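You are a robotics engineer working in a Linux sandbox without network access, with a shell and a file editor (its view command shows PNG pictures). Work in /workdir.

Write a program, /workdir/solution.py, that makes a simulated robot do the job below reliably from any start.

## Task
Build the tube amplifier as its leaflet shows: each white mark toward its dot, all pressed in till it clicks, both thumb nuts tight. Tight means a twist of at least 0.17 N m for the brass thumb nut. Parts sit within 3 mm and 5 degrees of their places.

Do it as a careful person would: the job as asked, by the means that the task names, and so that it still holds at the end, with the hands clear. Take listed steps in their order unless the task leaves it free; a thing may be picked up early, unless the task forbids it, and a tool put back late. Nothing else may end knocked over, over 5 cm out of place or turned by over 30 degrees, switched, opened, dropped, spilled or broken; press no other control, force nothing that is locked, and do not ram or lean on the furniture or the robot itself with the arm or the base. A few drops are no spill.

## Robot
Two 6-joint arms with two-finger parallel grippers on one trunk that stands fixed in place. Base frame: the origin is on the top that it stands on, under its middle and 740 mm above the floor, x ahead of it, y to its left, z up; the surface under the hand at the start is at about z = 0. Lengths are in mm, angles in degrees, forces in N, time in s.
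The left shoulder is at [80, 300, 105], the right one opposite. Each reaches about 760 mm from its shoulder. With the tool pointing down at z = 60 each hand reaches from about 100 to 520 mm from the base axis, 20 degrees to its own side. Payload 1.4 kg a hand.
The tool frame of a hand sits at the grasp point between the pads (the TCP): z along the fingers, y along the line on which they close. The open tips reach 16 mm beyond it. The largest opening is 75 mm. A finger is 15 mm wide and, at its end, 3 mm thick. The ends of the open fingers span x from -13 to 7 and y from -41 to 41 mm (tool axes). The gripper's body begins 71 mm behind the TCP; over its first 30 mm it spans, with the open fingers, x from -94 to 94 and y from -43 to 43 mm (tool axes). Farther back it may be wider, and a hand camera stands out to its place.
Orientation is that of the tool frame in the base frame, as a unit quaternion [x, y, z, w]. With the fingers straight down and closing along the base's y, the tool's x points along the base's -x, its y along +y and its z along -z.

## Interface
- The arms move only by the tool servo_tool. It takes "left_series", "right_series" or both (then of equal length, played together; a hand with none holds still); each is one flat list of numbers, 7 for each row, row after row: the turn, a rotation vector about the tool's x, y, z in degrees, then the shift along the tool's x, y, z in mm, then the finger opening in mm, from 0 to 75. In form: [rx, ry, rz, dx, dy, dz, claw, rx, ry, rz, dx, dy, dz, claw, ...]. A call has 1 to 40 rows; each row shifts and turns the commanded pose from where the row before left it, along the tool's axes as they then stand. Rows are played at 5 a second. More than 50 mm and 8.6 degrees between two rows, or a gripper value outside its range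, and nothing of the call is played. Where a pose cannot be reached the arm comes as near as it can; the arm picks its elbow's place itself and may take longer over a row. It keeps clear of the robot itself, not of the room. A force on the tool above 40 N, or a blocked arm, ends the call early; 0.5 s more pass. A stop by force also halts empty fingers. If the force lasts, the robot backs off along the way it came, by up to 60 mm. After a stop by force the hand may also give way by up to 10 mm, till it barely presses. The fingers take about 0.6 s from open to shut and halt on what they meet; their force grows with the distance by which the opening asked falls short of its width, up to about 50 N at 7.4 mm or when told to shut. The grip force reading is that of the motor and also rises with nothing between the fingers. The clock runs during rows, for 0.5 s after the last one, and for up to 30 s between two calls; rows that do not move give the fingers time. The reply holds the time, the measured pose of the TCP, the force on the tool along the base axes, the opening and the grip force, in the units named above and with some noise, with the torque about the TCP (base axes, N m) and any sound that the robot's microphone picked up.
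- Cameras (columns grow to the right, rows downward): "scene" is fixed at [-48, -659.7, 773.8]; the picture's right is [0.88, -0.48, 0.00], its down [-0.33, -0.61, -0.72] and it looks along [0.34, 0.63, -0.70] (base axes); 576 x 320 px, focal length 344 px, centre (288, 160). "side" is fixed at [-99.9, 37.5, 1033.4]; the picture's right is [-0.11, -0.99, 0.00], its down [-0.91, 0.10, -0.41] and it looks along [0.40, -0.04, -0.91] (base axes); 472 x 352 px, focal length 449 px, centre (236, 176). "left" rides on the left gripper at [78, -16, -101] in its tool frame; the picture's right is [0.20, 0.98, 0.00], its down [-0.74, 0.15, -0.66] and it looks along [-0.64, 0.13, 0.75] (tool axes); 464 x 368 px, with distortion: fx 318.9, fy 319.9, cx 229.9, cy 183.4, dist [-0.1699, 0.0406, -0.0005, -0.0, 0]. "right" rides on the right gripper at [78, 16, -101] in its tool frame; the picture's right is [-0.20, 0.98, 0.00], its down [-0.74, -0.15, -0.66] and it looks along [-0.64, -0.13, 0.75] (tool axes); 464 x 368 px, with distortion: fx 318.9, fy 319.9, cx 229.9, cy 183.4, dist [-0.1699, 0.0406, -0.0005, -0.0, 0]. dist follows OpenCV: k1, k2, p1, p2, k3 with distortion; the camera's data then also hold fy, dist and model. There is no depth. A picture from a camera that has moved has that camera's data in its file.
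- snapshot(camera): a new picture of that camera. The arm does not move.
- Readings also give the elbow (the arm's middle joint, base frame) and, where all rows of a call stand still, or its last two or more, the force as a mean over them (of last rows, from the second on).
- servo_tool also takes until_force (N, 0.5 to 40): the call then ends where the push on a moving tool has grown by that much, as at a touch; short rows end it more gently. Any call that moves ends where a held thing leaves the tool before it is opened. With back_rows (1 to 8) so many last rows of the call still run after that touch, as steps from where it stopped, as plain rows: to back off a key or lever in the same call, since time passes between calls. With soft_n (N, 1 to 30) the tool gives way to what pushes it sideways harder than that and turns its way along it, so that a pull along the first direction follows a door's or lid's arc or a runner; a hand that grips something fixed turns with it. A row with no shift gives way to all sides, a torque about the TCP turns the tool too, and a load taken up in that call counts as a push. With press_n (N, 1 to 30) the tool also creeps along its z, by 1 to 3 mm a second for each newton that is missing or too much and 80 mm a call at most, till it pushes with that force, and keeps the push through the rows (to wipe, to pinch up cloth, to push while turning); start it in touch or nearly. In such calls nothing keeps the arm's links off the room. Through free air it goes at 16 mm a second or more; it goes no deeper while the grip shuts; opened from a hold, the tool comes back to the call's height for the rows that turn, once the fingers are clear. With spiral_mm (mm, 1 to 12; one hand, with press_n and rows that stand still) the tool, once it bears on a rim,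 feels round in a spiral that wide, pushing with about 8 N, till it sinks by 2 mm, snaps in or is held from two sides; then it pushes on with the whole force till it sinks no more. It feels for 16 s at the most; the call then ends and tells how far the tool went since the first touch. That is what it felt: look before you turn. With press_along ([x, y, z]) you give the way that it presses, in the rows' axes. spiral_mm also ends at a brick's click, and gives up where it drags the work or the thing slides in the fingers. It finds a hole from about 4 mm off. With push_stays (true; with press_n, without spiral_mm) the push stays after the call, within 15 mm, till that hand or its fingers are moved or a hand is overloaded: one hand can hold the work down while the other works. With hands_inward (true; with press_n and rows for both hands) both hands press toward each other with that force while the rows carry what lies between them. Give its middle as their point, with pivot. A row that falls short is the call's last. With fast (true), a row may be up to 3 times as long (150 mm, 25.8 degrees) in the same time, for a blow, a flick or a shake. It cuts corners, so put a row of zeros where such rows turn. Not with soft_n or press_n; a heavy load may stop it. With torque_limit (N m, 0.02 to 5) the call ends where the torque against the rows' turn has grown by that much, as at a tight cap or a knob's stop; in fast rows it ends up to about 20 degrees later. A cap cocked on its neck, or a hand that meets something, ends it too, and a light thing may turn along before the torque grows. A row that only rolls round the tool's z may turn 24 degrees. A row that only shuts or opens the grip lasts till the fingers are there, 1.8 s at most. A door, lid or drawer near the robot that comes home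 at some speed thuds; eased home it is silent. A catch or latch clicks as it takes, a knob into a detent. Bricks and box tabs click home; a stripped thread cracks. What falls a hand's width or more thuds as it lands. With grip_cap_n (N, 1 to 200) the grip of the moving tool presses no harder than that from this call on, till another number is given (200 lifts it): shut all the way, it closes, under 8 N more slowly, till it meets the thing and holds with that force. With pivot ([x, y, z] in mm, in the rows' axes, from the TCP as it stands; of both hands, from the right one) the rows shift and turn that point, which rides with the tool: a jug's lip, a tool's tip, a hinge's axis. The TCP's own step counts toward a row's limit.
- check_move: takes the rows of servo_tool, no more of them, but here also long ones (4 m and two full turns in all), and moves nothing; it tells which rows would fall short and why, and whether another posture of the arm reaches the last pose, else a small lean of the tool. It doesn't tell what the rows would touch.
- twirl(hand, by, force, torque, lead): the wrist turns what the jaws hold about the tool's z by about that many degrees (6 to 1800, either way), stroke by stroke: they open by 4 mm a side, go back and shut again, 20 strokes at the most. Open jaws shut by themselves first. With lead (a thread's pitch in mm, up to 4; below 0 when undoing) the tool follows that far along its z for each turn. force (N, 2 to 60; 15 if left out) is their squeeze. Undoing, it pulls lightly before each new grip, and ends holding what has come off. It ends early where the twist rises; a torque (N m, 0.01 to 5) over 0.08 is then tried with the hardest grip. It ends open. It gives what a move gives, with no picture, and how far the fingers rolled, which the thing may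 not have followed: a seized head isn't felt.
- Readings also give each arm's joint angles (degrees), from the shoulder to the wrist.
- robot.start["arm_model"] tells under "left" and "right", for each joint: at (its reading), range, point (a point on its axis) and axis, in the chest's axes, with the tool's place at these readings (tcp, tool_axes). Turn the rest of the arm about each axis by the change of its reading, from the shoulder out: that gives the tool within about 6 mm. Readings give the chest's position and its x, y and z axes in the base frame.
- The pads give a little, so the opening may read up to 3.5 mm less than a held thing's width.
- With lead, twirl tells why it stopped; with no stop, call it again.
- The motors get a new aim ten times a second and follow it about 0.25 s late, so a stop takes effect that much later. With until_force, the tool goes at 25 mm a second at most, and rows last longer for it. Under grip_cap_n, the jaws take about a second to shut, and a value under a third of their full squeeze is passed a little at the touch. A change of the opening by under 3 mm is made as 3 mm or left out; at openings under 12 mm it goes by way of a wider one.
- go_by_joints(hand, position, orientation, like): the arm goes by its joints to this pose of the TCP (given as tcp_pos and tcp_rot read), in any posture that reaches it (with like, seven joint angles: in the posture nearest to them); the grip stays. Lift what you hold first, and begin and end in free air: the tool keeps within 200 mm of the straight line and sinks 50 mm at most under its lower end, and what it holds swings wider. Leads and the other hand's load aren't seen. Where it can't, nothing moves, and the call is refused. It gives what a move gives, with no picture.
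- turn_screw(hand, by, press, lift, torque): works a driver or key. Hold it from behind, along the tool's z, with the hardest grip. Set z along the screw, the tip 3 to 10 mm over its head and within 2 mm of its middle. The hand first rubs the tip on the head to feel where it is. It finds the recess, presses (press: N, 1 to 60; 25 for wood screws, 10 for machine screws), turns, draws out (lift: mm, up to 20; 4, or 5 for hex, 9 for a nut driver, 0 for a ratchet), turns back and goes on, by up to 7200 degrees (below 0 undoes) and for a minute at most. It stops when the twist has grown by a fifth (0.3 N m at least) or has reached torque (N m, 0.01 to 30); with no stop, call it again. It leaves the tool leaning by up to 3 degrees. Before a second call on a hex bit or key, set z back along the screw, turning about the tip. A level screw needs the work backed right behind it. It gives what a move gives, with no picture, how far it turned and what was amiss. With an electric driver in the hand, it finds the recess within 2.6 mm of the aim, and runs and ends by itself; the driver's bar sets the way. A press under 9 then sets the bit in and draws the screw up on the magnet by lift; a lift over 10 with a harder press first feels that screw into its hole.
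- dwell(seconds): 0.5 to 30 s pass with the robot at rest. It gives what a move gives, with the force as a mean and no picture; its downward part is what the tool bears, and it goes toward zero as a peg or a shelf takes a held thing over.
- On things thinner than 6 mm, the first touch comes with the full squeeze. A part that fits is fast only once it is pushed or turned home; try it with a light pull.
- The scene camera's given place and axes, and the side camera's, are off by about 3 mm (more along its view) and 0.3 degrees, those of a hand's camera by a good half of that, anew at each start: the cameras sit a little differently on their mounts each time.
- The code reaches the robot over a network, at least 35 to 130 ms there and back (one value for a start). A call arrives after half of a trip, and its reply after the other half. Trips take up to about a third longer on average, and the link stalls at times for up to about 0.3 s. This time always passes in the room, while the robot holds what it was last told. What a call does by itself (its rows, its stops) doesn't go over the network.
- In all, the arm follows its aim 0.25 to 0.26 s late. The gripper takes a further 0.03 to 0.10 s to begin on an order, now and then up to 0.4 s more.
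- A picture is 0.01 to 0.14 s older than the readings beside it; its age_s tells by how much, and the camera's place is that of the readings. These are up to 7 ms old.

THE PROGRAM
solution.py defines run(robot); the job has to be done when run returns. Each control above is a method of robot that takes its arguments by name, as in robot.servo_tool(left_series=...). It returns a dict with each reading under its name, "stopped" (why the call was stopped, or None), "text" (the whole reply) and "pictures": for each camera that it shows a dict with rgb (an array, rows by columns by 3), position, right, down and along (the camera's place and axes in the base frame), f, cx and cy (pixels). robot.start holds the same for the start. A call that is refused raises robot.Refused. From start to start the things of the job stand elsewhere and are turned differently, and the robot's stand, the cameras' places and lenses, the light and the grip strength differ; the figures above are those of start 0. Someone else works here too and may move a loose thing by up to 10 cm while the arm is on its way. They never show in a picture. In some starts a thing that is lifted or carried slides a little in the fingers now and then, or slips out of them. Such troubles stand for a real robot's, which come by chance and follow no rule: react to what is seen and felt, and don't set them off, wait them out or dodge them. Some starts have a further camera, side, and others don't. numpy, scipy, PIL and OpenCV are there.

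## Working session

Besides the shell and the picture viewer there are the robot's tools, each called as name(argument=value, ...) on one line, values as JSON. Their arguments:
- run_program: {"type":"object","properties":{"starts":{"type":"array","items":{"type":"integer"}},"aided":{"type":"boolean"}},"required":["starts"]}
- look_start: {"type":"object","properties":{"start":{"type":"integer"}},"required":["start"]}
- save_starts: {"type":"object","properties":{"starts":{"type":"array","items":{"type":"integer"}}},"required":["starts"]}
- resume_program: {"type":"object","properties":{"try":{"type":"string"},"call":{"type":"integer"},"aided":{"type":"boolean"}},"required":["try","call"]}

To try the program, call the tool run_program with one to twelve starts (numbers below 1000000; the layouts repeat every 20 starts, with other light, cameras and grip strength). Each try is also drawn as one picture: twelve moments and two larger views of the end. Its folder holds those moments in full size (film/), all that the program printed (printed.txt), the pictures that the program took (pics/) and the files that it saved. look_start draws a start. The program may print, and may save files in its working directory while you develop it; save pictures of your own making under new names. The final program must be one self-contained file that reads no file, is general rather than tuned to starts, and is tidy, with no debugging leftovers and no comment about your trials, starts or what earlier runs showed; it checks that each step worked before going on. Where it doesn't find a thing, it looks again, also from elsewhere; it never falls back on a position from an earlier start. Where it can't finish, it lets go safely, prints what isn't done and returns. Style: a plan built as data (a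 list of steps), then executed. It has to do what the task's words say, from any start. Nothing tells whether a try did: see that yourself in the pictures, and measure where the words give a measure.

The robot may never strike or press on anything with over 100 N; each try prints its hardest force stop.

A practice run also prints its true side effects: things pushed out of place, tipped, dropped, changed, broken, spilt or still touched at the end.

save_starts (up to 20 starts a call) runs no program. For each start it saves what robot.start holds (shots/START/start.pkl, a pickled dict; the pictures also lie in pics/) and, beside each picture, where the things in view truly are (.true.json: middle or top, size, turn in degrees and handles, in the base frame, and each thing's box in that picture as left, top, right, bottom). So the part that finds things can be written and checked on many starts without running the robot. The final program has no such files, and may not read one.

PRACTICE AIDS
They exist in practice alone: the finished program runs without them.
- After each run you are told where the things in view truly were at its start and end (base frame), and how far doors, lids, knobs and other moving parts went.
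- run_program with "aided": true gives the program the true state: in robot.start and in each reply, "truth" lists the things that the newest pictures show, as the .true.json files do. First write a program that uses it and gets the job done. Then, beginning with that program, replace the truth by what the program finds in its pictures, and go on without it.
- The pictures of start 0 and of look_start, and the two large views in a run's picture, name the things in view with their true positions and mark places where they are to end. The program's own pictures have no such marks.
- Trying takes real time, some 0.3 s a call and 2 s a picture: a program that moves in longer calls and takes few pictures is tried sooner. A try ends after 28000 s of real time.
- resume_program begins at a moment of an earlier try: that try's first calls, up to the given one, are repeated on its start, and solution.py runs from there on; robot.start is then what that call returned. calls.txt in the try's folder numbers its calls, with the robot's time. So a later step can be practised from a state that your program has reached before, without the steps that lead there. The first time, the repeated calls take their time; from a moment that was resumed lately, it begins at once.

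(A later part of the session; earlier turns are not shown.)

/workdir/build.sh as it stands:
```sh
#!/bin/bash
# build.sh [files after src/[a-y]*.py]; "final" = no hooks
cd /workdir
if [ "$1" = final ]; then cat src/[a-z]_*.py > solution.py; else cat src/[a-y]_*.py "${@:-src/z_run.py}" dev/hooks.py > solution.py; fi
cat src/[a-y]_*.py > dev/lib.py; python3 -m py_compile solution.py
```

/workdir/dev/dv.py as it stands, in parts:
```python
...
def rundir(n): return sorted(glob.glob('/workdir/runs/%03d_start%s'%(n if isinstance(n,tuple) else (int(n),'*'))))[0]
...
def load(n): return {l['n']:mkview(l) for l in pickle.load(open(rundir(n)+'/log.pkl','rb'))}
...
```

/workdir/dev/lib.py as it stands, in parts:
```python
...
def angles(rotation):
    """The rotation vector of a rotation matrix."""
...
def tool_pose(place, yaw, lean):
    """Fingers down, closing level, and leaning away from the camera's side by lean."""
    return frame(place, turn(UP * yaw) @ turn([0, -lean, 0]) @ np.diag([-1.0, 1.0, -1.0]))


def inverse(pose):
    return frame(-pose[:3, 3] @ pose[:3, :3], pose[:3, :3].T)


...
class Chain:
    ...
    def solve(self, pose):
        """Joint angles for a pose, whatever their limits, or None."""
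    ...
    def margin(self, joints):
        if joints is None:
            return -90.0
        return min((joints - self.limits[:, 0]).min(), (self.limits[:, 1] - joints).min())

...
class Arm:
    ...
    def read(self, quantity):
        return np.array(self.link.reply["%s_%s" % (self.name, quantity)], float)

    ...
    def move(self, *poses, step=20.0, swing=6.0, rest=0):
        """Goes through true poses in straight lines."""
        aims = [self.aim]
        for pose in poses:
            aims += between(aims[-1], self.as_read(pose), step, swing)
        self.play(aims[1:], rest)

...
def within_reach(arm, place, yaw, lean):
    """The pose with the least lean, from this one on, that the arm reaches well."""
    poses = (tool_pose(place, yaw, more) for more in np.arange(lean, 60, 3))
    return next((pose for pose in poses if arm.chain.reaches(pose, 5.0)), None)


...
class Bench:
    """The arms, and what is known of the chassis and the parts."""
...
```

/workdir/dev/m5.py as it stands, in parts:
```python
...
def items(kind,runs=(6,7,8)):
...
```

```bash
cd /workdir; cat > dev/y6.py <<'E'
def run(robot):
    b = Bench(robot); arm = b.arms['right']
    arm.move(within_reach(arm, (300, -300, 130), 0, 8), rest=2)
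    rng = np.random.default_rng(1); out = []
    while len(out) < 900:
        r, a = rng.uniform(70, 210), rng.uniform(-80, 80)
        place = np.array([60 + r * np.cos(np.radians(a)), -300 + r * np.sin(np.radians(a)), rng.choice([rng.uniform(15, 80), rng.uniform(15, 200)])])
        pose = tool_pose(place, rng.uniform(-100, 100), rng.uniform(-10, 42))
        j = arm.chain.solve(pose)
        if arm.chain.margin(j) < 2: continue
        step = inverse(arm.aim) @ pose
        row = [float(x) for x in np.round([*angles(step[:3, :3]), *step[:3, 3], 50], 1)]
        t = robot.check_move(right_series=row)['text']
        out.append((pose, j, t))
    import pickle; pickle.dump(out, open('cm.pkl', 'wb'))
E
./build.sh dev/y6.py; ./p <<'E'
for st in (0,1,3,4,5,6,7,8):
    V=load((32,st)); T0=pk((32,st),'truth0')
    t=open(rundir((32,st))+'/printed.txt').read()
    seen={}
    for v in V.values():
        for t in v.truth or []:
            seen.setdefault(t['name'],[]).append((v.n,np.array(t['centre']),t.get('yaw')))
    for k,l in seen.items():
        for (n0,c0,y0),(n1,c1,y1) in zip(l,l[1:]):
            if np.linalg.norm((c0-c1)[:2])>15 and abs(c0[2]-c1[2])<20 and c1[2]<75 and np.allclose(c0,l[0][1],atol=2): print(st,k,n0,n1,c0,c1,y0,y1,round(np.linalg.norm(c0-c1)))
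print([ (t['name'],t['centre'],t.get('size')) for t in T0 if 'mat' in t['name'] or 'rack' in t['name']])
print({t['name'] for t in T0})
E
```

```text
0 output transformer 4 4 [420. 348.  47.] [ 420. -333.   47.] -73.0 -68.0 681
0 output transformer 6 6 [420. 348.  47.] [ 420. -333.   47.] -73.0 -68.0 681
0 output transformer 8 8 [420. 348.  47.] [ 420. -333.   47.] -73.0 -68.0 681
0 output transformer 10 10 [420. 348.  47.] [ 420. -333.   47.] -73.0 -68.0 681
0 output transformer 12 12 [420. 348.  47.] [ 420. -333.   47.] -73.0 -68.0 681
0 output transformer 14 14 [420. 348.  47.] [ 420. -333.   47.] -73.0 -68.0 681
0 output transformer 16 16 [420. 348.  47.] [ 420. -333.   47.] -73.0 -68.0 681
0 output transformer 19 19 [420. 348.  47.] [ 420. -333.   47.] -73.0 -68.0 681
0 output transformer 21 21 [420. 348.  47.] [ 420. -333.   47.] -73.0 -68.0 681
0 output transformer 23 23 [420. 348.  47.] [ 420. -333.   47.] -73.0 -68.0 681
0 output transformer 25 25 [420. 348.  47.] [ 420. -333.   47.] -73.0 -68.0 681
0 output transformer 27 27 [420. 348.  47.] [ 420. -333.   47.] -73.0 -68.0 681
0 output transformer 29 29 [420. 348.  47.] [ 420. -333.   47.] -73.0 -68.0 681
0 output transformer 31 31 [420. 348.  47.] [ 420. -333.   47.] -73.0 -68.0 681
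0 output transformer 34 34 [420. 348.  47.] [ 420. -333.   47.] -73.0 -68.0 681
0 output transformer 36 36 [420. 348.  47.] [ 420. -333.   47.] -73.0 -68.0 681
0 output transformer 38 38 [420. 348.  47.] [ 420. -333.   47.] -73.0 -68.0 681
0 output transformer 40 40 [420. 348.  47.] [ 420. -333.   47.] -73.0 -68.0 681
0 output transformer 43 43 [420. 348.  47.] [ 420. -333.   47.] -73.0 -68.0 681
0 output transformer 45 45 [420. 348.  47.] [ 420. -333.   47.] -73.0 -68.0 681
0 output transformer 47 47 [420. 348.  47.] [ 420. -333.   47.] -73.0 -68.0 681
0 output transformer 49 49 [420. 348.  47.] [ 420. -333.   47.] -73.0 -68.0 681
0 output transformer 52 52 [420. 348.  47.] [ 420. -333.   47.] -73.0 -68.0 681
0 output transformer 54 54 [420. 348.  47.] [ 420. -333.   47.] -73.0 -68.0 681
0 output transformer 56 56 [420. 348.  47.] [ 420. -333.   47.] -73.0 -68.0 681
0 output transformer 58 58 [420. 348.  47.] [ 420. -333.   47.] -73.0 -68.0 681
0 output transformer 61 61 [420. 348.  47.] [ 420. -333.   47.] -73.0 -68.0 681
0 output transformer 63 63 [420. 348.  47.] [ 420. -333.   47.] -73.0 -68.0 681
0 output transformer 65 65 [420. 348.  47.] [ 420. -333.   47.] -73.0 -68.0 681
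0 output transformer 67 67 [420. 348.  47.] [ 420. -333.   47.] -73.0 -68.0 681
0 output transformer 70 70 [420. 348.  47.] [ 420. -333.   47.] -73.0 -68.0 681
0 output transformer 72 72 [420. 348.  47.] [ 420. -333.   47.] -73.0 -68.0 681
0 output transformer 79 79 [419. 347.  47.] [ 420. -333.   47.] -79.0 -68.0 680
0 output transformer 83 83 [419. 347.  47.] [ 420. -333.   47.] -79.0 -68.0 680
0 output transformer 85 85 [419. 347.  47.] [ 420. -333.   47.] -79.0 -68.0 680
0 output transformer 87 87 [419. 347.  47.] [ 420. -333.   47.] -79.0 -68.0 680
0 output transformer 89 89 [419. 347.  47.] [ 420. -333.   47.] -79.0 -68.0 680
0 output transformer 91 91 [419. 347.  47.] [ 420. -333.   47.] -79.0 -68.0 680
0 can capacitor 4 4 [420. 273.  49.] [ 420. -408.   49.] -87.0 -82.0 681
0 can capacitor 6 6 [420. 273.  49.] [ 420. -408.   49.] -87.0 -82.0 681
0 can capacitor 8 8 [420. 273.  49.] [ 420. -408.   49.] -87.0 -82.0 681
0 can capacitor 10 10 [420. 273.  49.] [ 420. -408.   49.] -87.0 -82.0 681
0 can capacitor 12 12 [420. 273.  49.] [ 420. -408.   49.] -87.0 -82.0 681
0 can capacitor 14 14 [420. 273.  49.] [ 420. -408.   49.] -87.0 -82.0 681
0 can capacitor 16 16 [420. 273.  49.] [ 420. -408.   49.] -87.0 -82.0 681
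0 can capacitor 19 19 [420. 273.  49.] [ 420. -408.   49.] -87.0 -82.0 681
0 can capacitor 21 21 [420. 273.  49.] [ 420. -408.   49.] -87.0 -82.0 681
0 can capacitor 23 23 [420. 273.  49.] [ 420. -408.   49.] -87.0 -82.0 681
0 can capacitor 25 25 [420. 273.  49.] [ 420. -408.   49.] -87.0 -82.0 681
0 can capacitor 27 27 [420. 273.  49.] [ 420. -408.   49.] -87.0 -82.0 681
0 can capacitor 29 29 [420. 273.  49.] [ 420. -408.   49.] -87.0 -82.0 681
0 can capacitor 31 31 [420. 273.  49.] [ 420. -408.   49.] -87.0 -82.0 681
0 can capacitor 34 34 [420. 273.  49.] [ 420. -408.   49.] -87.0 -82.0 681
0 can capacitor 36 36 [420. 273.  49.] [ 420. -408.   49.] -87.0 -82.0 681
0 can capacitor 38 38 [420. 273.  49.] [ 420. -408.   49.] -87.0 -82.0 681
0 can capacitor 40 40 [420. 273.  49.] [ 420. -408.   49.] -87.0 -82.0 681
0 can capacitor 43 43 [420. 273.  49.] [ 420. -408.   49.] -87.0 -82.0 681
0 can capacitor 45 45 [420. 273.  49.] [ 420. -408.   49.] -87.0 -82.0 681
0 can capacitor 47 47 [420. 273.  49.] [ 420. -408.   49.] -87.0 -82.0 681
0 can capacitor 49 49 [420. 273.  49.] [ 420. -408.   49.] -87.0 -82.0 681
0 can capacitor 52 52 [420. 273.  49.] [ 420. -408.   49.] -87.0 -82.0 681
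0 can capacitor 54 54 [420. 273.  49.] [ 420. -408.   49.] -87.0 -82.0 681
0 can capacitor 56 56 [420. 273.  49.] [ 420. -408.   49.] -87.0 -82.0 681
0 can capacitor 58 58 [420. 273.  49.] [ 420. -408.   49.] -87.0 -82.0 681
0 can capacitor 61 61 [420. 273.  49.] [ 420. -408.   49.] -87.0 -82.0 681
0 can capacitor 63 63 [420. 273.  49.] [ 420. -408.   49.] -87.0 -82.0 681
0 can capacitor 65 65 [420. 273.  49.] [ 420. -408.   49.] -87.0 -82.0 681
0 can capacitor 67 67 [420. 273.  49.] [ 420. -408.   49.] -87.0 -82.0 681
0 can capacitor 70 70 [420. 273.  49.] [ 420. -408.   49.] -87.0 -82.0 681
0 can capacitor 72 72 [420. 273.  49.] [ 420. -408.   49.] -87.0 -82.0 681
0 can capacitor 77 77 [420. 273.  49.] [ 420. -408.   49.] -87.0 -82.0 681
0 can capacitor 79 79 [420. 273.  49.] [ 420. -408.   49.] -87.0 -82.0 681
0 can capacitor 83 83 [420. 273.  49.] [ 420. -408.   49.] -87.0 -82.0 681
0 can capacitor 85 85 [420. 273.  49.] [ 420. -408.   49.] -87.0 -82.0 681
0 can capacitor 87 87 [420. 273.  49.] [ 420. -408.   49.] -87.0 -82.0 681
0 can capacitor 89 89 [420. 273.  49.] [ 420. -408.   49.] -87.0 -82.0 681
0 can capacitor 91 91 [420. 273.  49.] [ 420. -408.   49.] -87.0 -82.0 681
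0 can capacitor 97 97 [420. 273.  49.] [ 420. -408.   49.] -87.0 -82.0 681
0 can capacitor 99 99 [420. 273.  49.] [ 420. -408.   49.] -87.0 -82.0 681
0 can capacitor 102 102 [420. 273.  49.] [ 420. -408.   49.] -87.0 -82.0 681
0 can capacitor 121 121 [420. 273.  49.] [ 420. -408.   49.] -87.0 -82.0 681
0 can capacitor 125 125 [420. 273.  49.] [ 420. -408.   49.] -87.0 -82.0 681
0 can capacitor 128 128 [420. 273.  49.] [ 420. -408.   49.] -87.0 -82.0 681
0 can capacitor 131 131 [420. 273.  49.] [ 420. -408.   49.] -87.0 -82.0 681
0 can capacitor 133 133 [420. 273.  49.] [ 420. -408.   49.] -87.0 -82.0 681
0 can capacitor 139 139 [420. 273.  49.] [ 420. -408.   49.] -87.0 -82.0 681
0 can capacitor 141 141 [420. 273.  49.] [ 420. -408.   49.] -87.0 -82.0 681
0 can capacitor 146 146 [420. 273.  49.] [ 420. -408.   49.] -87.0 -82.0 681
0 can capacitor 162 162 [420. 273.  49.] [ 420. -408.   49.] -87.0 -82.0 681
0 can capacitor 167 167 [420. 273.  49.] [ 420. -408.   49.] -87.0 -82.0 681
0 can capacitor 170 170 [420. 273.  49.] [ 420. -408.   49.] -87.0 -82.0 681
0 can capacitor 172 172 [420. 273.  49.] [ 420. -408.   49.] -87.0 -82.0 681
0 can capacitor 174 174 [420. 273.  49.] [ 420. -408.   49.] -87.0 -82.0 681
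0 red-based power tube 4 4 [420. 198.  58.] [ 420. -258.   58.] -101.0 -96.0 456
0 red-based power tube 6 6 [420. 198.  58.] [ 420. -258.   58.] -101.0 -96.0 456
0 red-based power tube 8 8 [420. 198.  58.] [ 420. -258.   58.] -101.0 -96.0 456
0 red-based power tube 10 10 [420. 198.  58.] [ 420. -258.   58.] -101.0 -96.0 456
0 red-based power tube 12 12 [420. 198.  58.] [ 420. -258.   58.] -101.0 -96.0 456
0 red-based power tube 14 14 [420. 198.  58.] [ 420. -258.   58.] -101.0 -96.0 456
0 red-based power tube 16 16 [420. 198.  58.] [ 420. -258.   58.] -101.0 -96.0 456
0 red-based power tube 19 19 [420. 198.  58.] [ 420. -258.   58.] -101.0 -96.0 456
0 red-based power tube 21 21 [420. 198.  58.] [ 420. -258.   58.] -101.0 -96.0 456
0 red-based power tube 23 23 [420. 198.  58.] [ 420. -258.   58.] -101.0 -96.0 456
0 red-based power tube 25 25 [420. 198.  58.] [ 420. -258.   58.] -101.0 -96.0 456
0 red-based power tube 27 27 [420. 198.  58.] [ 420. -258.   58.] -101.0 -96.0 456
0 red-based power tube 29 29 [420. 198.  58.] [ 420. -258.   58.] -101.0 -96.0 456
0 red-based power tube 31 31 [420. 198.  58.] [ 420. -258.   58.] -101.0 -96.0 456
0 red-based power tube 34 34 [420. 198.  58.] [ 420. -258.   58.] -101.0 -96.0 456
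0 red-based power tube 36 36 [420. 198.  58.] [ 420. -258.   58.] -101.0 -96.0 456
0 red-based power tube 38 38 [420. 198.  58.] [ 420. -258.   58.] -101.0 -96.0 456
0 red-based power tube 40 40 [420. 198.  58.] [ 420. -258.   58.] -101.0 -96.0 456
0 red-based power tube 43 43 [420. 198.  58.] [ 420. -258.   58.] -101.0 -96.0 456
0 red-based power tube 45 45 [420. 198.  58.] [ 420. -258.   58.] -101.0 -96.0 456
0 red-based power tube 47 47 [420. 198.  58.] [ 420. -258.   58.] -101.0 -96.0 456
0 red-based power tube 49 49 [420. 198.  58.] [ 420. -258.   58.] -101.0 -96.0 456
0 red-based power tube 52 52 [420. 198.  58.] [ 420. -258.   58.] -101.0 -96.0 456
0 red-based power tube 54 54 [420. 198.  58.] [ 420. -258.   58.] -101.0 -96.0 456
0 red-based power tube 56 56 [420. 198.  58.] [ 420. -258.   58.] -101.0 -96.0 456
0 red-based power tube 58 58 [420. 198.  58.] [ 420. -258.   58.] -101.0 -96.0 456
0 red-based power tube 61 61 [420. 198.  58.] [ 420. -258.   58.] -101.0 -96.0 456
0 red-based power tube 63 63 [420. 198.  58.] [ 420. -258.   58.] -101.0 -96.0 456
0 red-based power tube 65 65 [420. 198.  58.] [ 420. -258.   58.] -101.0 -96.0 456
0 red-based power tube 67 67 [420. 198.  58.] [ 420. -258.   58.] -101.0 -96.0 456
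0 red-based power tube 70 70 [420. 198.  58.] [ 420. -258.   58.] -101.0 -96.0 456
0 red-based power tube 72 72 [420. 198.  58.] [ 420. -258.   58.] -101.0 -96.0 456
0 red-based power tube 77 77 [420. 198.  58.] [ 420. -258.   58.] -101.0 -96.0 456
0 red-based power tube 79 79 [420. 198.  58.] [ 420. -258.   58.] -101.0 -96.0 456
0 red-based power tube 83 83 [420. 198.  58.] [ 420. -258.   58.] -101.0 -96.0 456
0 red-based power tube 85 85 [420. 198.  58.] [ 420. -258.   58.] -101.0 -96.0 456
0 red-based power tube 87 87 [420. 198.  58.] [ 420. -258.   58.] -101.0 -96.0 456
0 red-based power tube 89 89 [420. 198.  58.] [ 420. -258.   58.] -101.0 -96.0 456
0 red-based power tube 91 91 [420. 198.  58.] [ 420. -258.   58.] -101.0 -96.0 456
0 red-based power tube 97 97 [420. 198.  58.] [ 420. -258.   58.] -101.0 -96.0 456
0 red-based power tube 99 99 [420. 198.  58.] [ 420. -258.   58.] -101.0 -96.0 456
0 red-based power tube 102 102 [420. 198.  58.] [ 420. -258.   58.] -101.0 -96.0 456
0 red-based power tube 121 121 [420. 198.  58.] [ 420. -258.   58.] -101.0 -96.0 456
0 red-based power tube 125 125 [420. 198.  58.] [ 420. -258.   58.] -101.0 -96.0 456
0 red-based power tube 128 128 [420. 198.  58.] [ 420. -258.   58.] -101.0 -96.0 456
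0 red-based power tube 131 131 [420. 198.  58.] [ 420. -258.   58.] -101.0 -96.0 456
0 red-based power tube 133 133 [420. 198.  58.] [ 420. -258.   58.] -101.0 -96.0 456
0 red-based power tube 139 139 [420. 198.  58.] [ 420. -258.   58.] -101.0 -96.0 456
0 red-based power tube 141 141 [420. 198.  58.] [ 420. -258.   58.] -101.0 -96.0 456
0 red-based power tube 146 146 [420. 198.  58.] [ 420. -258.   58.] -101.0 -96.0 456
0 red-based power tube 162 162 [420. 198.  58.] [ 420. -258.   58.] -101.0 -96.0 456
0 red-based power tube 167 167 [420. 198.  58.] [ 420. -258.   58.] -101.0 -96.0 456
0 red-based power tube 170 170 [420. 198.  58.] [ 420. -258.   58.] -101.0 -96.0 456
0 red-based power tube 172 172 [420. 198.  58.] [ 420. -258.   58.] -101.0 -96.0 456
0 red-based power tube 174 174 [420. 198.  58.] [ 420. -258.   58.] -101.0 -96.0 456
0 red-based power tube 181 181 [420. 198.  58.] [ 420. -258.   58.] -101.0 -96.0 456
0 red-based power tube 183 183 [420. 198.  58.] [ 420. -258.   58.] -101.0 -96.0 456
0 red-based power tube 185 185 [420. 198.  58.] [ 420. -258.   58.] -101.0 -96.0 456
0 red-based power tube 195 195 [420. 198.  58.] [ 420. -258.   58.] -101.0 -96.0 456
0 red-based power tube 200 200 [420. 198.  58.] [ 420. -258.   58.] -101.0 -96.0 456
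0 red-based power tube 203 203 [420. 198.  58.] [ 420. -258.   58.] -101.0 -96.0 456
0 red-based power tube 206 206 [420. 198.  58.] [ 420. -258.   58.] -101.0 -96.0 456
0 red-based power tube 208 208 [420. 198.  58.] [ 420. -258.   58.] -101.0 -96.0 456
0 red-based power tube 213 213 [420. 198.  58.] [ 420. -258.   58.] -101.0 -96.0 456
0 red-based power tube 215 215 [420. 198.  58.] [ 420. -258.   58.] -101.0 -96.0 456
0 red-based power tube 217 217 [420. 198.  58.] [ 420. -258.   58.] -101.0 -96.0 456
0 red-based power tube 228 228 [420. 198.  58.] [ 420. -258.   58.] -101.0 -96.0 456
0 red-based power tube 232 232 [420. 198.  58.] [ 420. -258.   58.] -101.0 -96.0 456
0 red-based power tube 235 235 [420. 198.  58.] [ 420. -258.   58.] -101.0 -96.0 456
0 red-based power tube 237 237 [420. 198.  58.] [ 420. -258.   58.] -101.0 -96.0 456
0 red-based power tube 239 239 [420. 198.  58.] [ 420. -258.   58.] -101.0 -96.0 456
0 control knob 4 4 [265. 348.  20.] [ 265. -408.   20.] -115.0 -110.0 756
0 control knob 6 6 [265. 348.  20.] [ 265. -408.   20.] -115.0 -110.0 756
0 control knob 8 8 [265. 348.  20.] [ 265. -408.   20.] -115.0 -110.0 756
0 control knob 10 10 [265. 348.  20.] [ 265. -408.   20.] -115.0 -110.0 756
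0 control knob 12 12 [265. 348.  20.] [ 265. -408.   20.] -115.0 -110.0 756
0 control knob 14 14 [265. 348.  20.] [ 265. -408.   20.] -115.0 -110.0 756
0 control knob 16 16 [265. 348.  20.] [ 265. -408.   20.] -115.0 -110.0 756
0 control knob 19 19 [265. 348.  20.] [ 265. -408.   20.] -115.0 -110.0 756
0 control knob 21 21 [265. 348.  20.] [ 265. -408.   20.] -115.0 -110.0 756
0 control knob 23 23 [265. 348.  20.] [ 265. -408.   20.] -115.0 -110.0 756
0 control knob 25 25 [265. 348.  20.] [ 265. -408.   20.] -115.0 -110.0 756
0 control knob 27 27 [265. 348.  20.] [ 265. -408.   20.] -115.0 -110.0 756
0 control knob 29 29 [265. 348.  20.] [ 265. -408.   20.] -115.0 -110.0 756
0 control knob 31 31 [265. 348.  20.] [ 265. -408.   20.] -115.0 -110.0 756
0 control knob 34 34 [265. 348.  20.] [ 265. -408.   20.] -115.0 -110.0 756
0 control knob 36 36 [265. 348.  20.] [ 265. -408.   20.] -115.0 -110.0 756
0 control knob 38 38 [265. 348.  20.] [ 265. -408.   20.] -115.0 -110.0 756
0 control knob 40 40 [265. 348.  20.] [ 265. -408.   20.] -115.0 -110.0 756
0 control knob 43 43 [265. 348.  20.] [ 265. -408.   20.] -115.0 -110.0 756
0 control knob 45 45 [265. 348.  20.] [ 265. -408.   20.] -115.0 -110.0 756
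0 control knob 47 47 [265. 348.  20.] [ 265. -408.   20.] -115.0 -110.0 756
0 control knob 49 49 [265. 348.  20.] [ 265. -408.   20.] -115.0 -110.0 756
0 control knob 52 52 [265. 348.  20.] [ 265. -408.   20.] -115.0 -110.0 756
0 control knob 54 54 [265. 348.  20.] [ 265. -408.   20.] -115.0 -110.0 756
0 control knob 56 56 [265. 348.  20.] [ 265. -408.   20.] -115.0 -110.0 756
< truncated lines 190-3916 >
...105.0 75
8 small tube 31 31 [345. 198.  37.] [345. 273.  37.] -77.0 -105.0 75
8 small tube 34 34 [345. 198.  37.] [345. 273.  37.] -77.0 -105.0 75
8 small tube 36 36 [345. 198.  37.] [345. 273.  37.] -77.0 -105.0 75
8 small tube 38 38 [345. 198.  37.] [345. 273.  37.] -77.0 -105.0 75
8 small tube 40 40 [345. 198.  37.] [345. 273.  37.] -77.0 -105.0 75
8 small tube 43 43 [345. 198.  37.] [345. 273.  37.] -77.0 -105.0 75
8 small tube 45 45 [345. 198.  37.] [345. 273.  37.] -77.0 -105.0 75
8 small tube 47 47 [345. 198.  37.] [345. 273.  37.] -77.0 -105.0 75
8 small tube 49 49 [345. 198.  37.] [345. 273.  37.] -77.0 -105.0 75
8 small tube 52 52 [345. 198.  37.] [345. 273.  37.] -77.0 -105.0 75
8 small tube 54 54 [345. 198.  37.] [345. 273.  37.] -77.0 -105.0 75
8 small tube 56 56 [345. 198.  37.] [345. 273.  37.] -77.0 -105.0 75
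8 small tube 58 58 [345. 198.  37.] [345. 273.  37.] -77.0 -105.0 75
8 small tube 61 61 [345. 198.  37.] [345. 273.  37.] -77.0 -105.0 75
8 small tube 63 63 [345. 198.  37.] [345. 273.  37.] -77.0 -105.0 75
8 small tube 65 65 [345. 198.  37.] [345. 273.  37.] -77.0 -105.0 75
8 small tube 67 67 [345. 198.  37.] [345. 273.  37.] -77.0 -105.0 75
8 small tube 70 70 [345. 198.  37.] [345. 273.  37.] -77.0 -105.0 75
8 small tube 72 72 [345. 198.  37.] [345. 273.  37.] -77.0 -105.0 75
8 small tube 77 77 [345. 198.  37.] [345. 273.  37.] -77.0 -105.0 75
8 small tube 79 79 [345. 198.  37.] [345. 273.  37.] -77.0 -105.0 75
8 small tube 82 82 [345. 198.  37.] [345. 273.  37.] -77.0 -105.0 75
8 small tube 98 98 [345. 198.  37.] [345. 273.  37.] -77.0 -105.0 75
8 small tube 104 104 [345. 198.  37.] [345. 273.  37.] -77.0 -105.0 75
8 small tube 107 107 [345. 198.  37.] [345. 273.  37.] -77.0 -105.0 75
8 small tube 110 110 [345. 198.  37.] [345. 273.  37.] -77.0 -105.0 75
8 small tube 112 112 [345. 198.  37.] [345. 273.  37.] -77.0 -105.0 75
8 small tube 117 117 [345. 198.  37.] [345. 273.  37.] -77.0 -105.0 75
8 small tube 119 119 [345. 198.  37.] [345. 273.  37.] -77.0 -105.0 75
8 small tube 123 123 [345. 198.  37.] [345. 273.  37.] -77.0 -105.0 75
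8 small tube 140 140 [345. 198.  37.] [345. 273.  37.] -77.0 -105.0 75
8 small tube 145 145 [345. 198.  37.] [345. 273.  37.] -77.0 -105.0 75
8 small tube 148 148 [345. 198.  37.] [345. 273.  37.] -77.0 -105.0 75
8 small tube 150 150 [345. 198.  37.] [345. 273.  37.] -77.0 -105.0 75
8 small tube 152 152 [345. 198.  37.] [345. 273.  37.] -77.0 -105.0 75
8 small tube 158 158 [345. 198.  37.] [345. 273.  37.] -77.0 -105.0 75
8 small tube 160 160 [345. 198.  37.] [345. 273.  37.] -77.0 -105.0 75
8 small tube 163 163 [345. 198.  37.] [345. 273.  37.] -77.0 -105.0 75
8 small tube 175 175 [345. 198.  37.] [345. 273.  37.] -77.0 -105.0 75
8 small tube 180 180 [345. 198.  37.] [345. 273.  37.] -77.0 -105.0 75
8 small tube 183 183 [345. 198.  37.] [345. 273.  37.] -77.0 -105.0 75
8 small tube 186 186 [345. 198.  37.] [345. 273.  37.] -77.0 -105.0 75
8 small tube 188 188 [345. 198.  37.] [345. 273.  37.] -77.0 -105.0 75
8 small tube 195 195 [345. 198.  37.] [345. 273.  37.] -77.0 -105.0 75
8 small tube 197 197 [345. 198.  37.] [345. 273.  37.] -77.0 -105.0 75
8 small tube 199 199 [345. 198.  37.] [345. 273.  37.] -77.0 -105.0 75
8 small tube 212 212 [345. 198.  37.] [345. 273.  37.] -77.0 -105.0 75
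8 small tube 214 214 [345. 198.  37.] [345. 273.  37.] -77.0 -105.0 75
8 small tube 220 220 [345. 198.  37.] [345. 273.  37.] -77.0 -105.0 75
8 small tube 235 235 [345. 198.  37.] [345. 273.  37.] -77.0 -105.0 75
8 small tube 239 239 [345. 198.  37.] [345. 273.  37.] -77.0 -105.0 75
8 small tube 242 242 [345. 198.  37.] [345. 273.  37.] -77.0 -105.0 75
8 small tube 244 244 [345. 198.  37.] [345. 273.  37.] -77.0 -105.0 75
8 small tube 246 246 [345. 198.  37.] [345. 273.  37.] -77.0 -105.0 75
8 small tube 251 251 [345. 198.  37.] [345. 273.  37.] -77.0 -105.0 75
8 small tube 253 253 [345. 198.  37.] [345. 273.  37.] -77.0 -105.0 75
8 small tube 255 255 [345. 198.  37.] [345. 273.  37.] -77.0 -105.0 75
8 small tube 270 270 [345. 198.  37.] [345. 273.  37.] -77.0 -105.0 75
8 small tube 274 274 [345. 198.  37.] [345. 273.  37.] -77.0 -105.0 75
8 small tube 277 277 [345. 198.  37.] [345. 273.  37.] -77.0 -105.0 75
8 small tube 280 280 [345. 198.  37.] [345. 273.  37.] -77.0 -105.0 75
8 small tube 282 282 [345. 198.  37.] [345. 273.  37.] -77.0 -105.0 75
8 small tube 288 288 [345. 198.  37.] [345. 273.  37.] -77.0 -105.0 75
8 small tube 290 290 [345. 198.  37.] [345. 273.  37.] -77.0 -105.0 75
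8 small tube 294 294 [345. 198.  37.] [345. 273.  37.] -77.0 -105.0 75
8 small tube 311 311 [345. 198.  37.] [345. 273.  37.] -77.0 -105.0 75
8 small tube 315 315 [345. 198.  37.] [345. 273.  37.] -77.0 -105.0 75
8 small tube 318 318 [345. 198.  37.] [345. 273.  37.] -77.0 -105.0 75
8 small tube 320 320 [345. 198.  37.] [345. 273.  37.] -77.0 -105.0 75
8 small tube 322 322 [345. 198.  37.] [345. 273.  37.] -77.0 -105.0 75
8 small tube 327 327 [345. 198.  37.] [345. 273.  37.] -77.0 -105.0 75
8 small tube 329 329 [345. 198.  37.] [345. 273.  37.] -77.0 -105.0 75
8 small tube 333 333 [345. 198.  37.] [345. 273.  37.] -77.0 -105.0 75
8 small tube 348 348 [345. 198.  37.] [345. 273.  37.] -77.0 -105.0 75
8 small tube 351 351 [345. 198.  37.] [345. 273.  37.] -77.0 -105.0 75
8 small tube 354 354 [345. 198.  37.] [345. 273.  37.] -77.0 -105.0 75
8 small tube 356 356 [345. 198.  37.] [345. 273.  37.] -77.0 -105.0 75
8 small tube 358 358 [345. 198.  37.] [345. 273.  37.] -77.0 -105.0 75
8 small tube 363 363 [345. 198.  37.] [345. 273.  37.] -77.0 -105.0 75
8 small tube 365 365 [345. 198.  37.] [345. 273.  37.] -77.0 -105.0 75
8 small tube 369 369 [345. 198.  37.] [345. 273.  37.] -77.0 -105.0 75
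8 small tube 385 385 [345. 198.  37.] [345. 273.  37.] -77.0 -105.0 75
8 small tube 389 389 [345. 198.  37.] [345. 273.  37.] -77.0 -105.0 75
8 small tube 392 392 [345. 198.  37.] [345. 273.  37.] -77.0 -105.0 75
8 small tube 395 395 [345. 198.  37.] [345. 273.  37.] -77.0 -105.0 75
8 small tube 397 397 [345. 198.  37.] [345. 273.  37.] -77.0 -105.0 75
8 small tube 402 402 [345. 198.  37.] [344. 274.  55.] -77.0 -105.0 78
8 tube shield 4 4 [265. 273.  36.] [ 265. -333.   36.] -91.0 -119.0 606
8 tube shield 6 6 [265. 273.  36.] [ 265. -333.   36.] -91.0 -119.0 606
8 tube shield 8 8 [265. 273.  36.] [ 265. -333.   36.] -91.0 -119.0 606
8 tube shield 10 10 [265. 273.  36.] [ 265. -333.   36.] -91.0 -119.0 606
8 tube shield 12 12 [265. 273.  36.] [ 265. -333.   36.] -91.0 -119.0 606
8 tube shield 14 14 [265. 273.  36.] [ 265. -333.   36.] -91.0 -119.0 606
8 tube shield 16 16 [265. 273.  36.] [ 265. -333.   36.] -91.0 -119.0 606
8 tube shield 19 19 [265. 273.  36.] [ 265. -333.   36.] -91.0 -119.0 606
8 tube shield 21 21 [265. 273.  36.] [ 265. -333.   36.] -91.0 -119.0 606
8 tube shield 23 23 [265. 273.  36.] [ 265. -333.   36.] -91.0 -119.0 606
8 tube shield 25 25 [265. 273.  36.] [ 265. -333.   36.] -91.0 -119.0 606
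8 tube shield 27 27 [265. 273.  36.] [ 265. -333.   36.] -91.0 -119.0 606
8 tube shield 29 29 [265. 273.  36.] [ 265. -333.   36.] -91.0 -119.0 606
8 tube shield 31 31 [265. 273.  36.] [ 265. -333.   36.] -91.0 -119.0 606
8 tube shield 34 34 [265. 273.  36.] [ 265. -333.   36.] -91.0 -119.0 606
8 tube shield 36 36 [265. 273.  36.] [ 265. -333.   36.] -91.0 -119.0 606
8 tube shield 38 38 [265. 273.  36.] [ 265. -333.   36.] -91.0 -119.0 606
8 tube shield 40 40 [265. 273.  36.] [ 265. -333.   36.] -91.0 -119.0 606
8 tube shield 43 43 [265. 273.  36.] [ 265. -333.   36.] -91.0 -119.0 606
8 tube shield 45 45 [265. 273.  36.] [ 265. -333.   36.] -91.0 -119.0 606
8 tube shield 47 47 [265. 273.  36.] [ 265. -333.   36.] -91.0 -119.0 606
8 tube shield 49 49 [265. 273.  36.] [ 265. -333.   36.] -91.0 -119.0 606
8 tube shield 52 52 [265. 273.  36.] [ 265. -333.   36.] -91.0 -119.0 606
8 tube shield 54 54 [265. 273.  36.] [ 265. -333.   36.] -91.0 -119.0 606
8 tube shield 56 56 [265. 273.  36.] [ 265. -333.   36.] -91.0 -119.0 606
8 tube shield 58 58 [265. 273.  36.] [ 265. -333.   36.] -91.0 -119.0 606
8 tube shield 61 61 [265. 273.  36.] [ 265. -333.   36.] -91.0 -119.0 606
8 tube shield 63 63 [265. 273.  36.] [ 265. -333.   36.] -91.0 -119.0 606
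8 tube shield 65 65 [265. 273.  36.] [ 265. -333.   36.] -91.0 -119.0 606
8 tube shield 67 67 [265. 273.  36.] [ 265. -333.   36.] -91.0 -119.0 606
8 tube shield 70 70 [265. 273.  36.] [ 265. -333.   36.] -91.0 -119.0 606
8 tube shield 72 72 [265. 273.  36.] [ 265. -333.   36.] -91.0 -119.0 606
8 tube shield 77 77 [265. 273.  36.] [ 265. -333.   36.] -91.0 -119.0 606
8 tube shield 79 79 [265. 273.  36.] [ 265. -333.   36.] -91.0 -119.0 606
8 tube shield 82 82 [265. 273.  36.] [ 265. -333.   36.] -91.0 -119.0 606
8 tube shield 98 98 [265. 273.  36.] [ 265. -333.   36.] -91.0 -119.0 606
8 tube shield 104 104 [265. 273.  36.] [ 265. -333.   36.] -91.0 -119.0 606
8 tube shield 107 107 [265. 273.  36.] [ 265. -333.   36.] -91.0 -119.0 606
8 tube shield 110 110 [265. 273.  36.] [ 265. -333.   36.] -91.0 -119.0 606
8 tube shield 112 112 [265. 273.  36.] [ 265. -333.   36.] -91.0 -119.0 606
8 tube shield 117 117 [265. 273.  36.] [ 265. -333.   36.] -91.0 -119.0 606
8 tube shield 119 119 [265. 273.  36.] [ 265. -333.   36.] -91.0 -119.0 606
8 tube shield 123 123 [265. 273.  36.] [ 265. -333.   36.] -91.0 -119.0 606
8 tube shield 140 140 [265. 273.  36.] [ 265. -333.   36.] -91.0 -119.0 606
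8 tube shield 145 145 [265. 273.  36.] [ 265. -333.   36.] -91.0 -119.0 606
8 tube shield 148 148 [265. 273.  36.] [ 265. -333.   36.] -91.0 -119.0 606
8 tube shield 150 150 [265. 273.  36.] [ 265. -333.   36.] -91.0 -119.0 606
8 tube shield 152 152 [265. 273.  36.] [ 265. -333.   36.] -91.0 -119.0 606
8 tube shield 158 158 [265. 273.  36.] [ 265. -333.   36.] -91.0 -119.0 606
8 tube shield 160 160 [265. 273.  36.] [ 265. -333.   36.] -91.0 -119.0 606
8 tube shield 163 163 [265. 273.  36.] [ 265. -333.   36.] -91.0 -119.0 606
8 tube shield 175 175 [265. 273.  36.] [ 265. -333.   36.] -91.0 -119.0 606
8 tube shield 180 180 [265. 273.  36.] [ 265. -333.   36.] -91.0 -119.0 606
8 tube shield 183 183 [265. 273.  36.] [ 265. -333.   36.] -91.0 -119.0 606
8 tube shield 186 186 [265. 273.  36.] [ 265. -333.   36.] -91.0 -119.0 606
8 tube shield 188 188 [265. 273.  36.] [ 265. -333.   36.] -91.0 -119.0 606
8 tube shield 195 195 [265. 273.  36.] [ 265. -333.   36.] -91.0 -119.0 606
8 tube shield 197 197 [265. 273.  36.] [ 265. -333.   36.] -91.0 -119.0 606
8 tube shield 199 199 [265. 273.  36.] [ 265. -333.   36.] -91.0 -119.0 606
8 tube shield 212 212 [265. 273.  36.] [ 265. -333.   36.] -91.0 -119.0 606
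8 tube shield 214 214 [265. 273.  36.] [ 265. -333.   36.] -91.0 -119.0 606
8 tube shield 220 220 [265. 273.  36.] [ 265. -333.   36.] -91.0 -119.0 606
8 tube shield 235 235 [265. 273.  36.] [ 265. -333.   36.] -91.0 -119.0 606
8 tube shield 239 239 [265. 273.  36.] [ 265. -333.   36.] -91.0 -119.0 606
8 tube shield 242 242 [265. 273.  36.] [ 265. -333.   36.] -91.0 -119.0 606
8 tube shield 244 244 [265. 273.  36.] [ 265. -333.   36.] -91.0 -119.0 606
8 tube shield 246 246 [265. 273.  36.] [ 265. -333.   36.] -91.0 -119.0 606
8 tube shield 251 251 [265. 273.  36.] [ 265. -333.   36.] -91.0 -119.0 606
8 tube shield 253 253 [265. 273.  36.] [ 265. -333.   36.] -91.0 -119.0 606
8 tube shield 255 255 [265. 273.  36.] [ 265. -333.   36.] -91.0 -119.0 606
8 tube shield 270 270 [265. 273.  36.] [ 265. -333.   36.] -91.0 -119.0 606
8 tube shield 274 274 [265. 273.  36.] [ 265. -333.   36.] -91.0 -119.0 606
8 tube shield 277 277 [265. 273.  36.] [ 265. -333.   36.] -91.0 -119.0 606
8 tube shield 280 280 [265. 273.  36.] [ 265. -333.   36.] -91.0 -119.0 606
8 tube shield 282 282 [265. 273.  36.] [ 265. -333.   36.] -91.0 -119.0 606
8 tube shield 288 288 [265. 273.  36.] [ 265. -333.   36.] -91.0 -119.0 606
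8 tube shield 290 290 [265. 273.  36.] [ 265. -333.   36.] -91.0 -119.0 606
8 tube shield 294 294 [265. 273.  36.] [ 265. -333.   36.] -91.0 -119.0 606
8 tube shield 311 311 [265. 273.  36.] [ 265. -333.   36.] -91.0 -119.0 606
8 tube shield 315 315 [265. 273.  36.] [ 265. -333.   36.] -91.0 -119.0 606
8 tube shield 318 318 [265. 273.  36.] [ 265. -333.   36.] -91.0 -119.0 606
8 tube shield 320 320 [265. 273.  36.] [ 265. -333.   36.] -91.0 -119.0 606
8 tube shield 322 322 [265. 273.  36.] [ 265. -333.   36.] -91.0 -119.0 606
8 tube shield 327 327 [265. 273.  36.] [ 265. -333.   36.] -91.0 -119.0 606
8 tube shield 329 329 [265. 273.  36.] [ 265. -333.   36.] -91.0 -119.0 606
8 tube shield 333 333 [265. 273.  36.] [ 265. -333.   36.] -91.0 -119.0 606
8 tube shield 348 348 [265. 273.  36.] [ 265. -333.   36.] -91.0 -119.0 606
8 tube shield 351 351 [265. 273.  36.] [ 265. -333.   36.] -91.0 -119.0 606
8 tube shield 354 354 [265. 273.  36.] [ 265. -333.   36.] -91.0 -119.0 606
8 tube shield 356 356 [265. 273.  36.] [ 265. -333.   36.] -91.0 -119.0 606
8 tube shield 358 358 [265. 273.  36.] [ 265. -333.   36.] -91.0 -119.0 606
8 tube shield 363 363 [265. 273.  36.] [ 265. -333.   36.] -91.0 -119.0 606
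8 tube shield 365 365 [265. 273.  36.] [ 265. -333.   36.] -91.0 -119.0 606
8 tube shield 369 369 [265. 273.  36.] [ 265. -333.   36.] -91.0 -119.0 606
8 tube shield 385 385 [265. 273.  36.] [ 265. -333.   36.] -91.0 -119.0 606
8 tube shield 389 389 [265. 273.  36.] [ 265. -333.   36.] -91.0 -119.0 606
8 tube shield 392 392 [265. 273.  36.] [ 265. -333.   36.] -91.0 -119.0 606
8 tube shield 395 395 [265. 273.  36.] [ 265. -333.   36.] -91.0 -119.0 606
8 tube shield 397 397 [265. 273.  36.] [ 265. -333.   36.] -91.0 -119.0 606
8 tube shield 402 402 [265. 273.  36.] [ 265. -333.   36.] -91.0 -119.0 606
8 tube shield 404 404 [265. 273.  36.] [ 265. -333.   36.] -91.0 -119.0 606
8 tube shield 408 408 [265. 273.  36.] [ 265. -333.   36.] -91.0 -119.0 606
8 tube shield 424 424 [265. 273.  36.] [ 265. -333.   36.] -91.0 -119.0 606
8 tube shield 428 428 [265. 273.  36.] [ 265. -333.   36.] -91.0 -119.0 606
8 tube shield 431 431 [265. 273.  36.] [ 265. -333.   36.] -91.0 -119.0 606
8 tube shield 433 433 [265. 273.  36.] [ 265. -333.   36.] -91.0 -119.0 606
8 tube shield 435 435 [265. 273.  36.] [ 265. -333.   36.] -91.0 -119.0 606
8 tube shield 440 440 [265. 273.  36.] [ 265. -333.   36.] -91.0 -119.0 606
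8 tube shield 442 442 [265. 273.  36.] [ 265. -333.   36.] -91.0 -119.0 606
8 tube shield 445 445 [265. 273.  36.] [ 265. -333.   36.] -91.0 -119.0 606
8 tube shield 461 461 [265. 273.  36.] [ 265. -333.   36.] -91.0 -119.0 606
8 tube shield 465 465 [265. 273.  36.] [ 265. -333.   36.] -91.0 -119.0 606
8 tube shield 468 468 [265. 273.  36.] [ 265. -333.   36.] -91.0 -119.0 606
8 tube shield 470 470 [265. 273.  36.] [ 265. -333.   36.] -91.0 -119.0 606
8 tube shield 472 472 [265. 273.  36.] [ 265. -333.   36.] -91.0 -119.0 606
[]
{'control knob', 'can capacitor', 'output transformer', 'small tube', 'tube shield', 'red-based power tube', 'black-based rectifier tube', 'amplifier chassis', 'guard bar'}
```

run_program(starts=[0], aided=true)

```text
start 0: the program ran to its end; ended at 126 s after 901 calls; force stops 0; side effects: none; picture: runs/035_start0/film.png
truly, at the start (base frame, mm): amplifier chassis middle [355.0, -30.0, 97.0], turned -90.0 degrees; guard bar middle [203.0, -30.0, 24.0], turned -90.0 degrees; output transformer middle [420.0, 348.0, 47.0], turned -73.0 degrees; can capacitor middle [420.0, 273.0, 49.0], turned -87.0 degrees; red-based power tube middle [420.0, 198.0, 58.0], turned -101.0 degrees; control knob middle [265.0, 348.0, 20.0], turned -115.0 degrees; output transformer middle [420.0, -333.0, 47.0], turned -68.0 degrees; can capacitor middle [420.0, -408.0, 49.0], turned -82.0 degrees; red-based power tube middle [420.0, -258.0, 58.0], turned -96.0 degrees; control knob middle [265.0, -408.0, 20.0], turned -110.0 degrees; black-based rectifier tube middle [345.0, -258.0, 64.0], turned -63.0 degrees; small tube middle [345.0, 198.0, 37.0], turned -77.0 degrees; tube shield middle [265.0, 273.0, 36.0], turned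 -91.0 degrees; small tube middle [345.0, 273.0, 37.0], turned -105.0 degrees; tube shield middle [265.0, -333.0, 36.0], turned -119.0 degrees; small tube middle [345.0, -333.0, 37.0], turned -72.0 degrees
truly, at the end (base frame, mm): amplifier chassis middle [355.0, -30.0, 97.0], turned -90.0 degrees; guard bar middle [203.0, -30.0, 24.0], turned -90.0 degrees; output transformer middle [420.0, 348.0, 47.0], turned -73.0 degrees; can capacitor middle [420.0, 273.0, 49.0], turned -87.0 degrees; red-based power tube middle [420.0, 198.0, 58.0], turned -101.0 degrees; control knob middle [265.0, 348.0, 20.0], turned -115.0 degrees; output transformer middle [420.0, -333.0, 47.0], turned -68.0 degrees; can capacitor middle [420.0, -408.0, 49.0], turned -82.0 degrees; red-based power tube middle [420.0, -258.0, 58.0], turned -96.0 degrees; control knob middle [265.0, -408.0, 20.0], turned -110.0 degrees; black-based rectifier tube middle [282.0, -282.0, 33.0], turned -66.0 degrees; small tube middle [345.0, 198.0, 37.0], turned -77.0 degrees; tube shield middle [265.0, 273.0, 36.0], turned -91.0 degrees; small tube middle [345.0, 273.0, 37.0], turned -105.0 degrees; tube shield middle [265.0, -333.0, 36.0], turned -119.0 degrees; small tube middle [345.0, -333.0, 37.0], turned -72.0 degrees
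```

View /workdir/runs/035_start0/film.png

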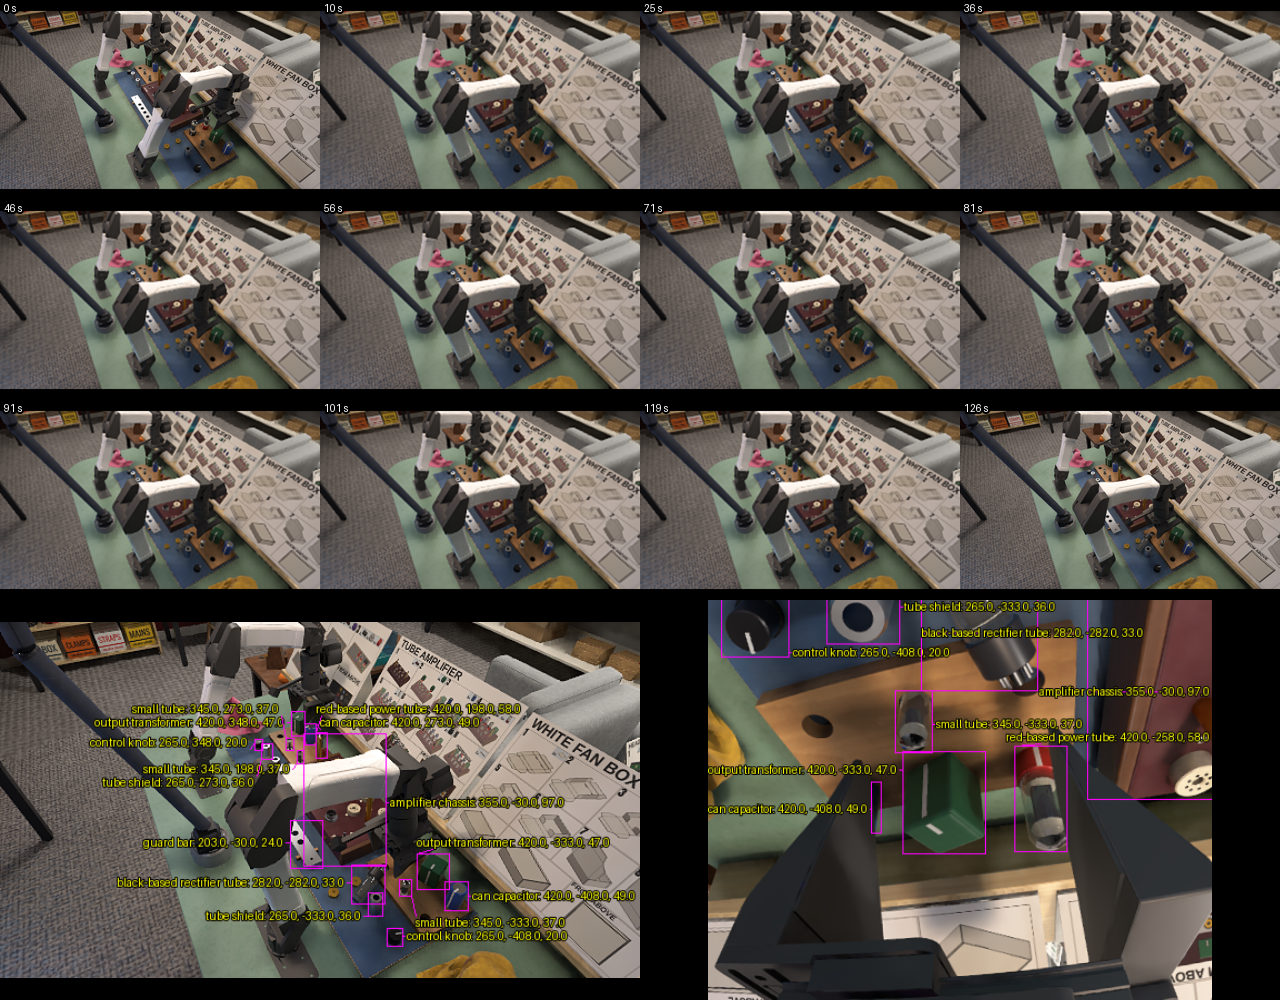

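```bash
cd /workdir
./p <<'E'
import collections,re
D=pk(35,'cm')
c=collections.Counter(re.sub(r'[-\d.]+','#',t.strip().split('\n')[-1])[:150] for _,_,t in D)
for k,n in c.most_common(8): print(n,k)
E
ls runs/035_start0 runs/035_start0/film | head -40
```

```text
552 every row is in reach
336 right hand would fall short: row # (row #: the arm would meet the robot's body; short by # mm and # degrees; no clear posture reaches the last pose fr
12 right hand would fall short: row # (row #: the arm would meet the robot's body; short by # mm and # degrees; another posture of the arm reaches the la
runs/035_start0:
calls.txt
cm.pkl
film
film.png
io.txt
joints.pkl
log.pkl
out.txt
pics
printed.txt
solution.py
truth0.pkl

runs/035_start0/film:
00_0s.png
01_10s.png
02_25s.png
03_36s.png
04_46s.png
05_56s.png
06_71s.png
07_81s.png
08_91s.png
09_101s.png
10_119s.png
11_126s.png
```

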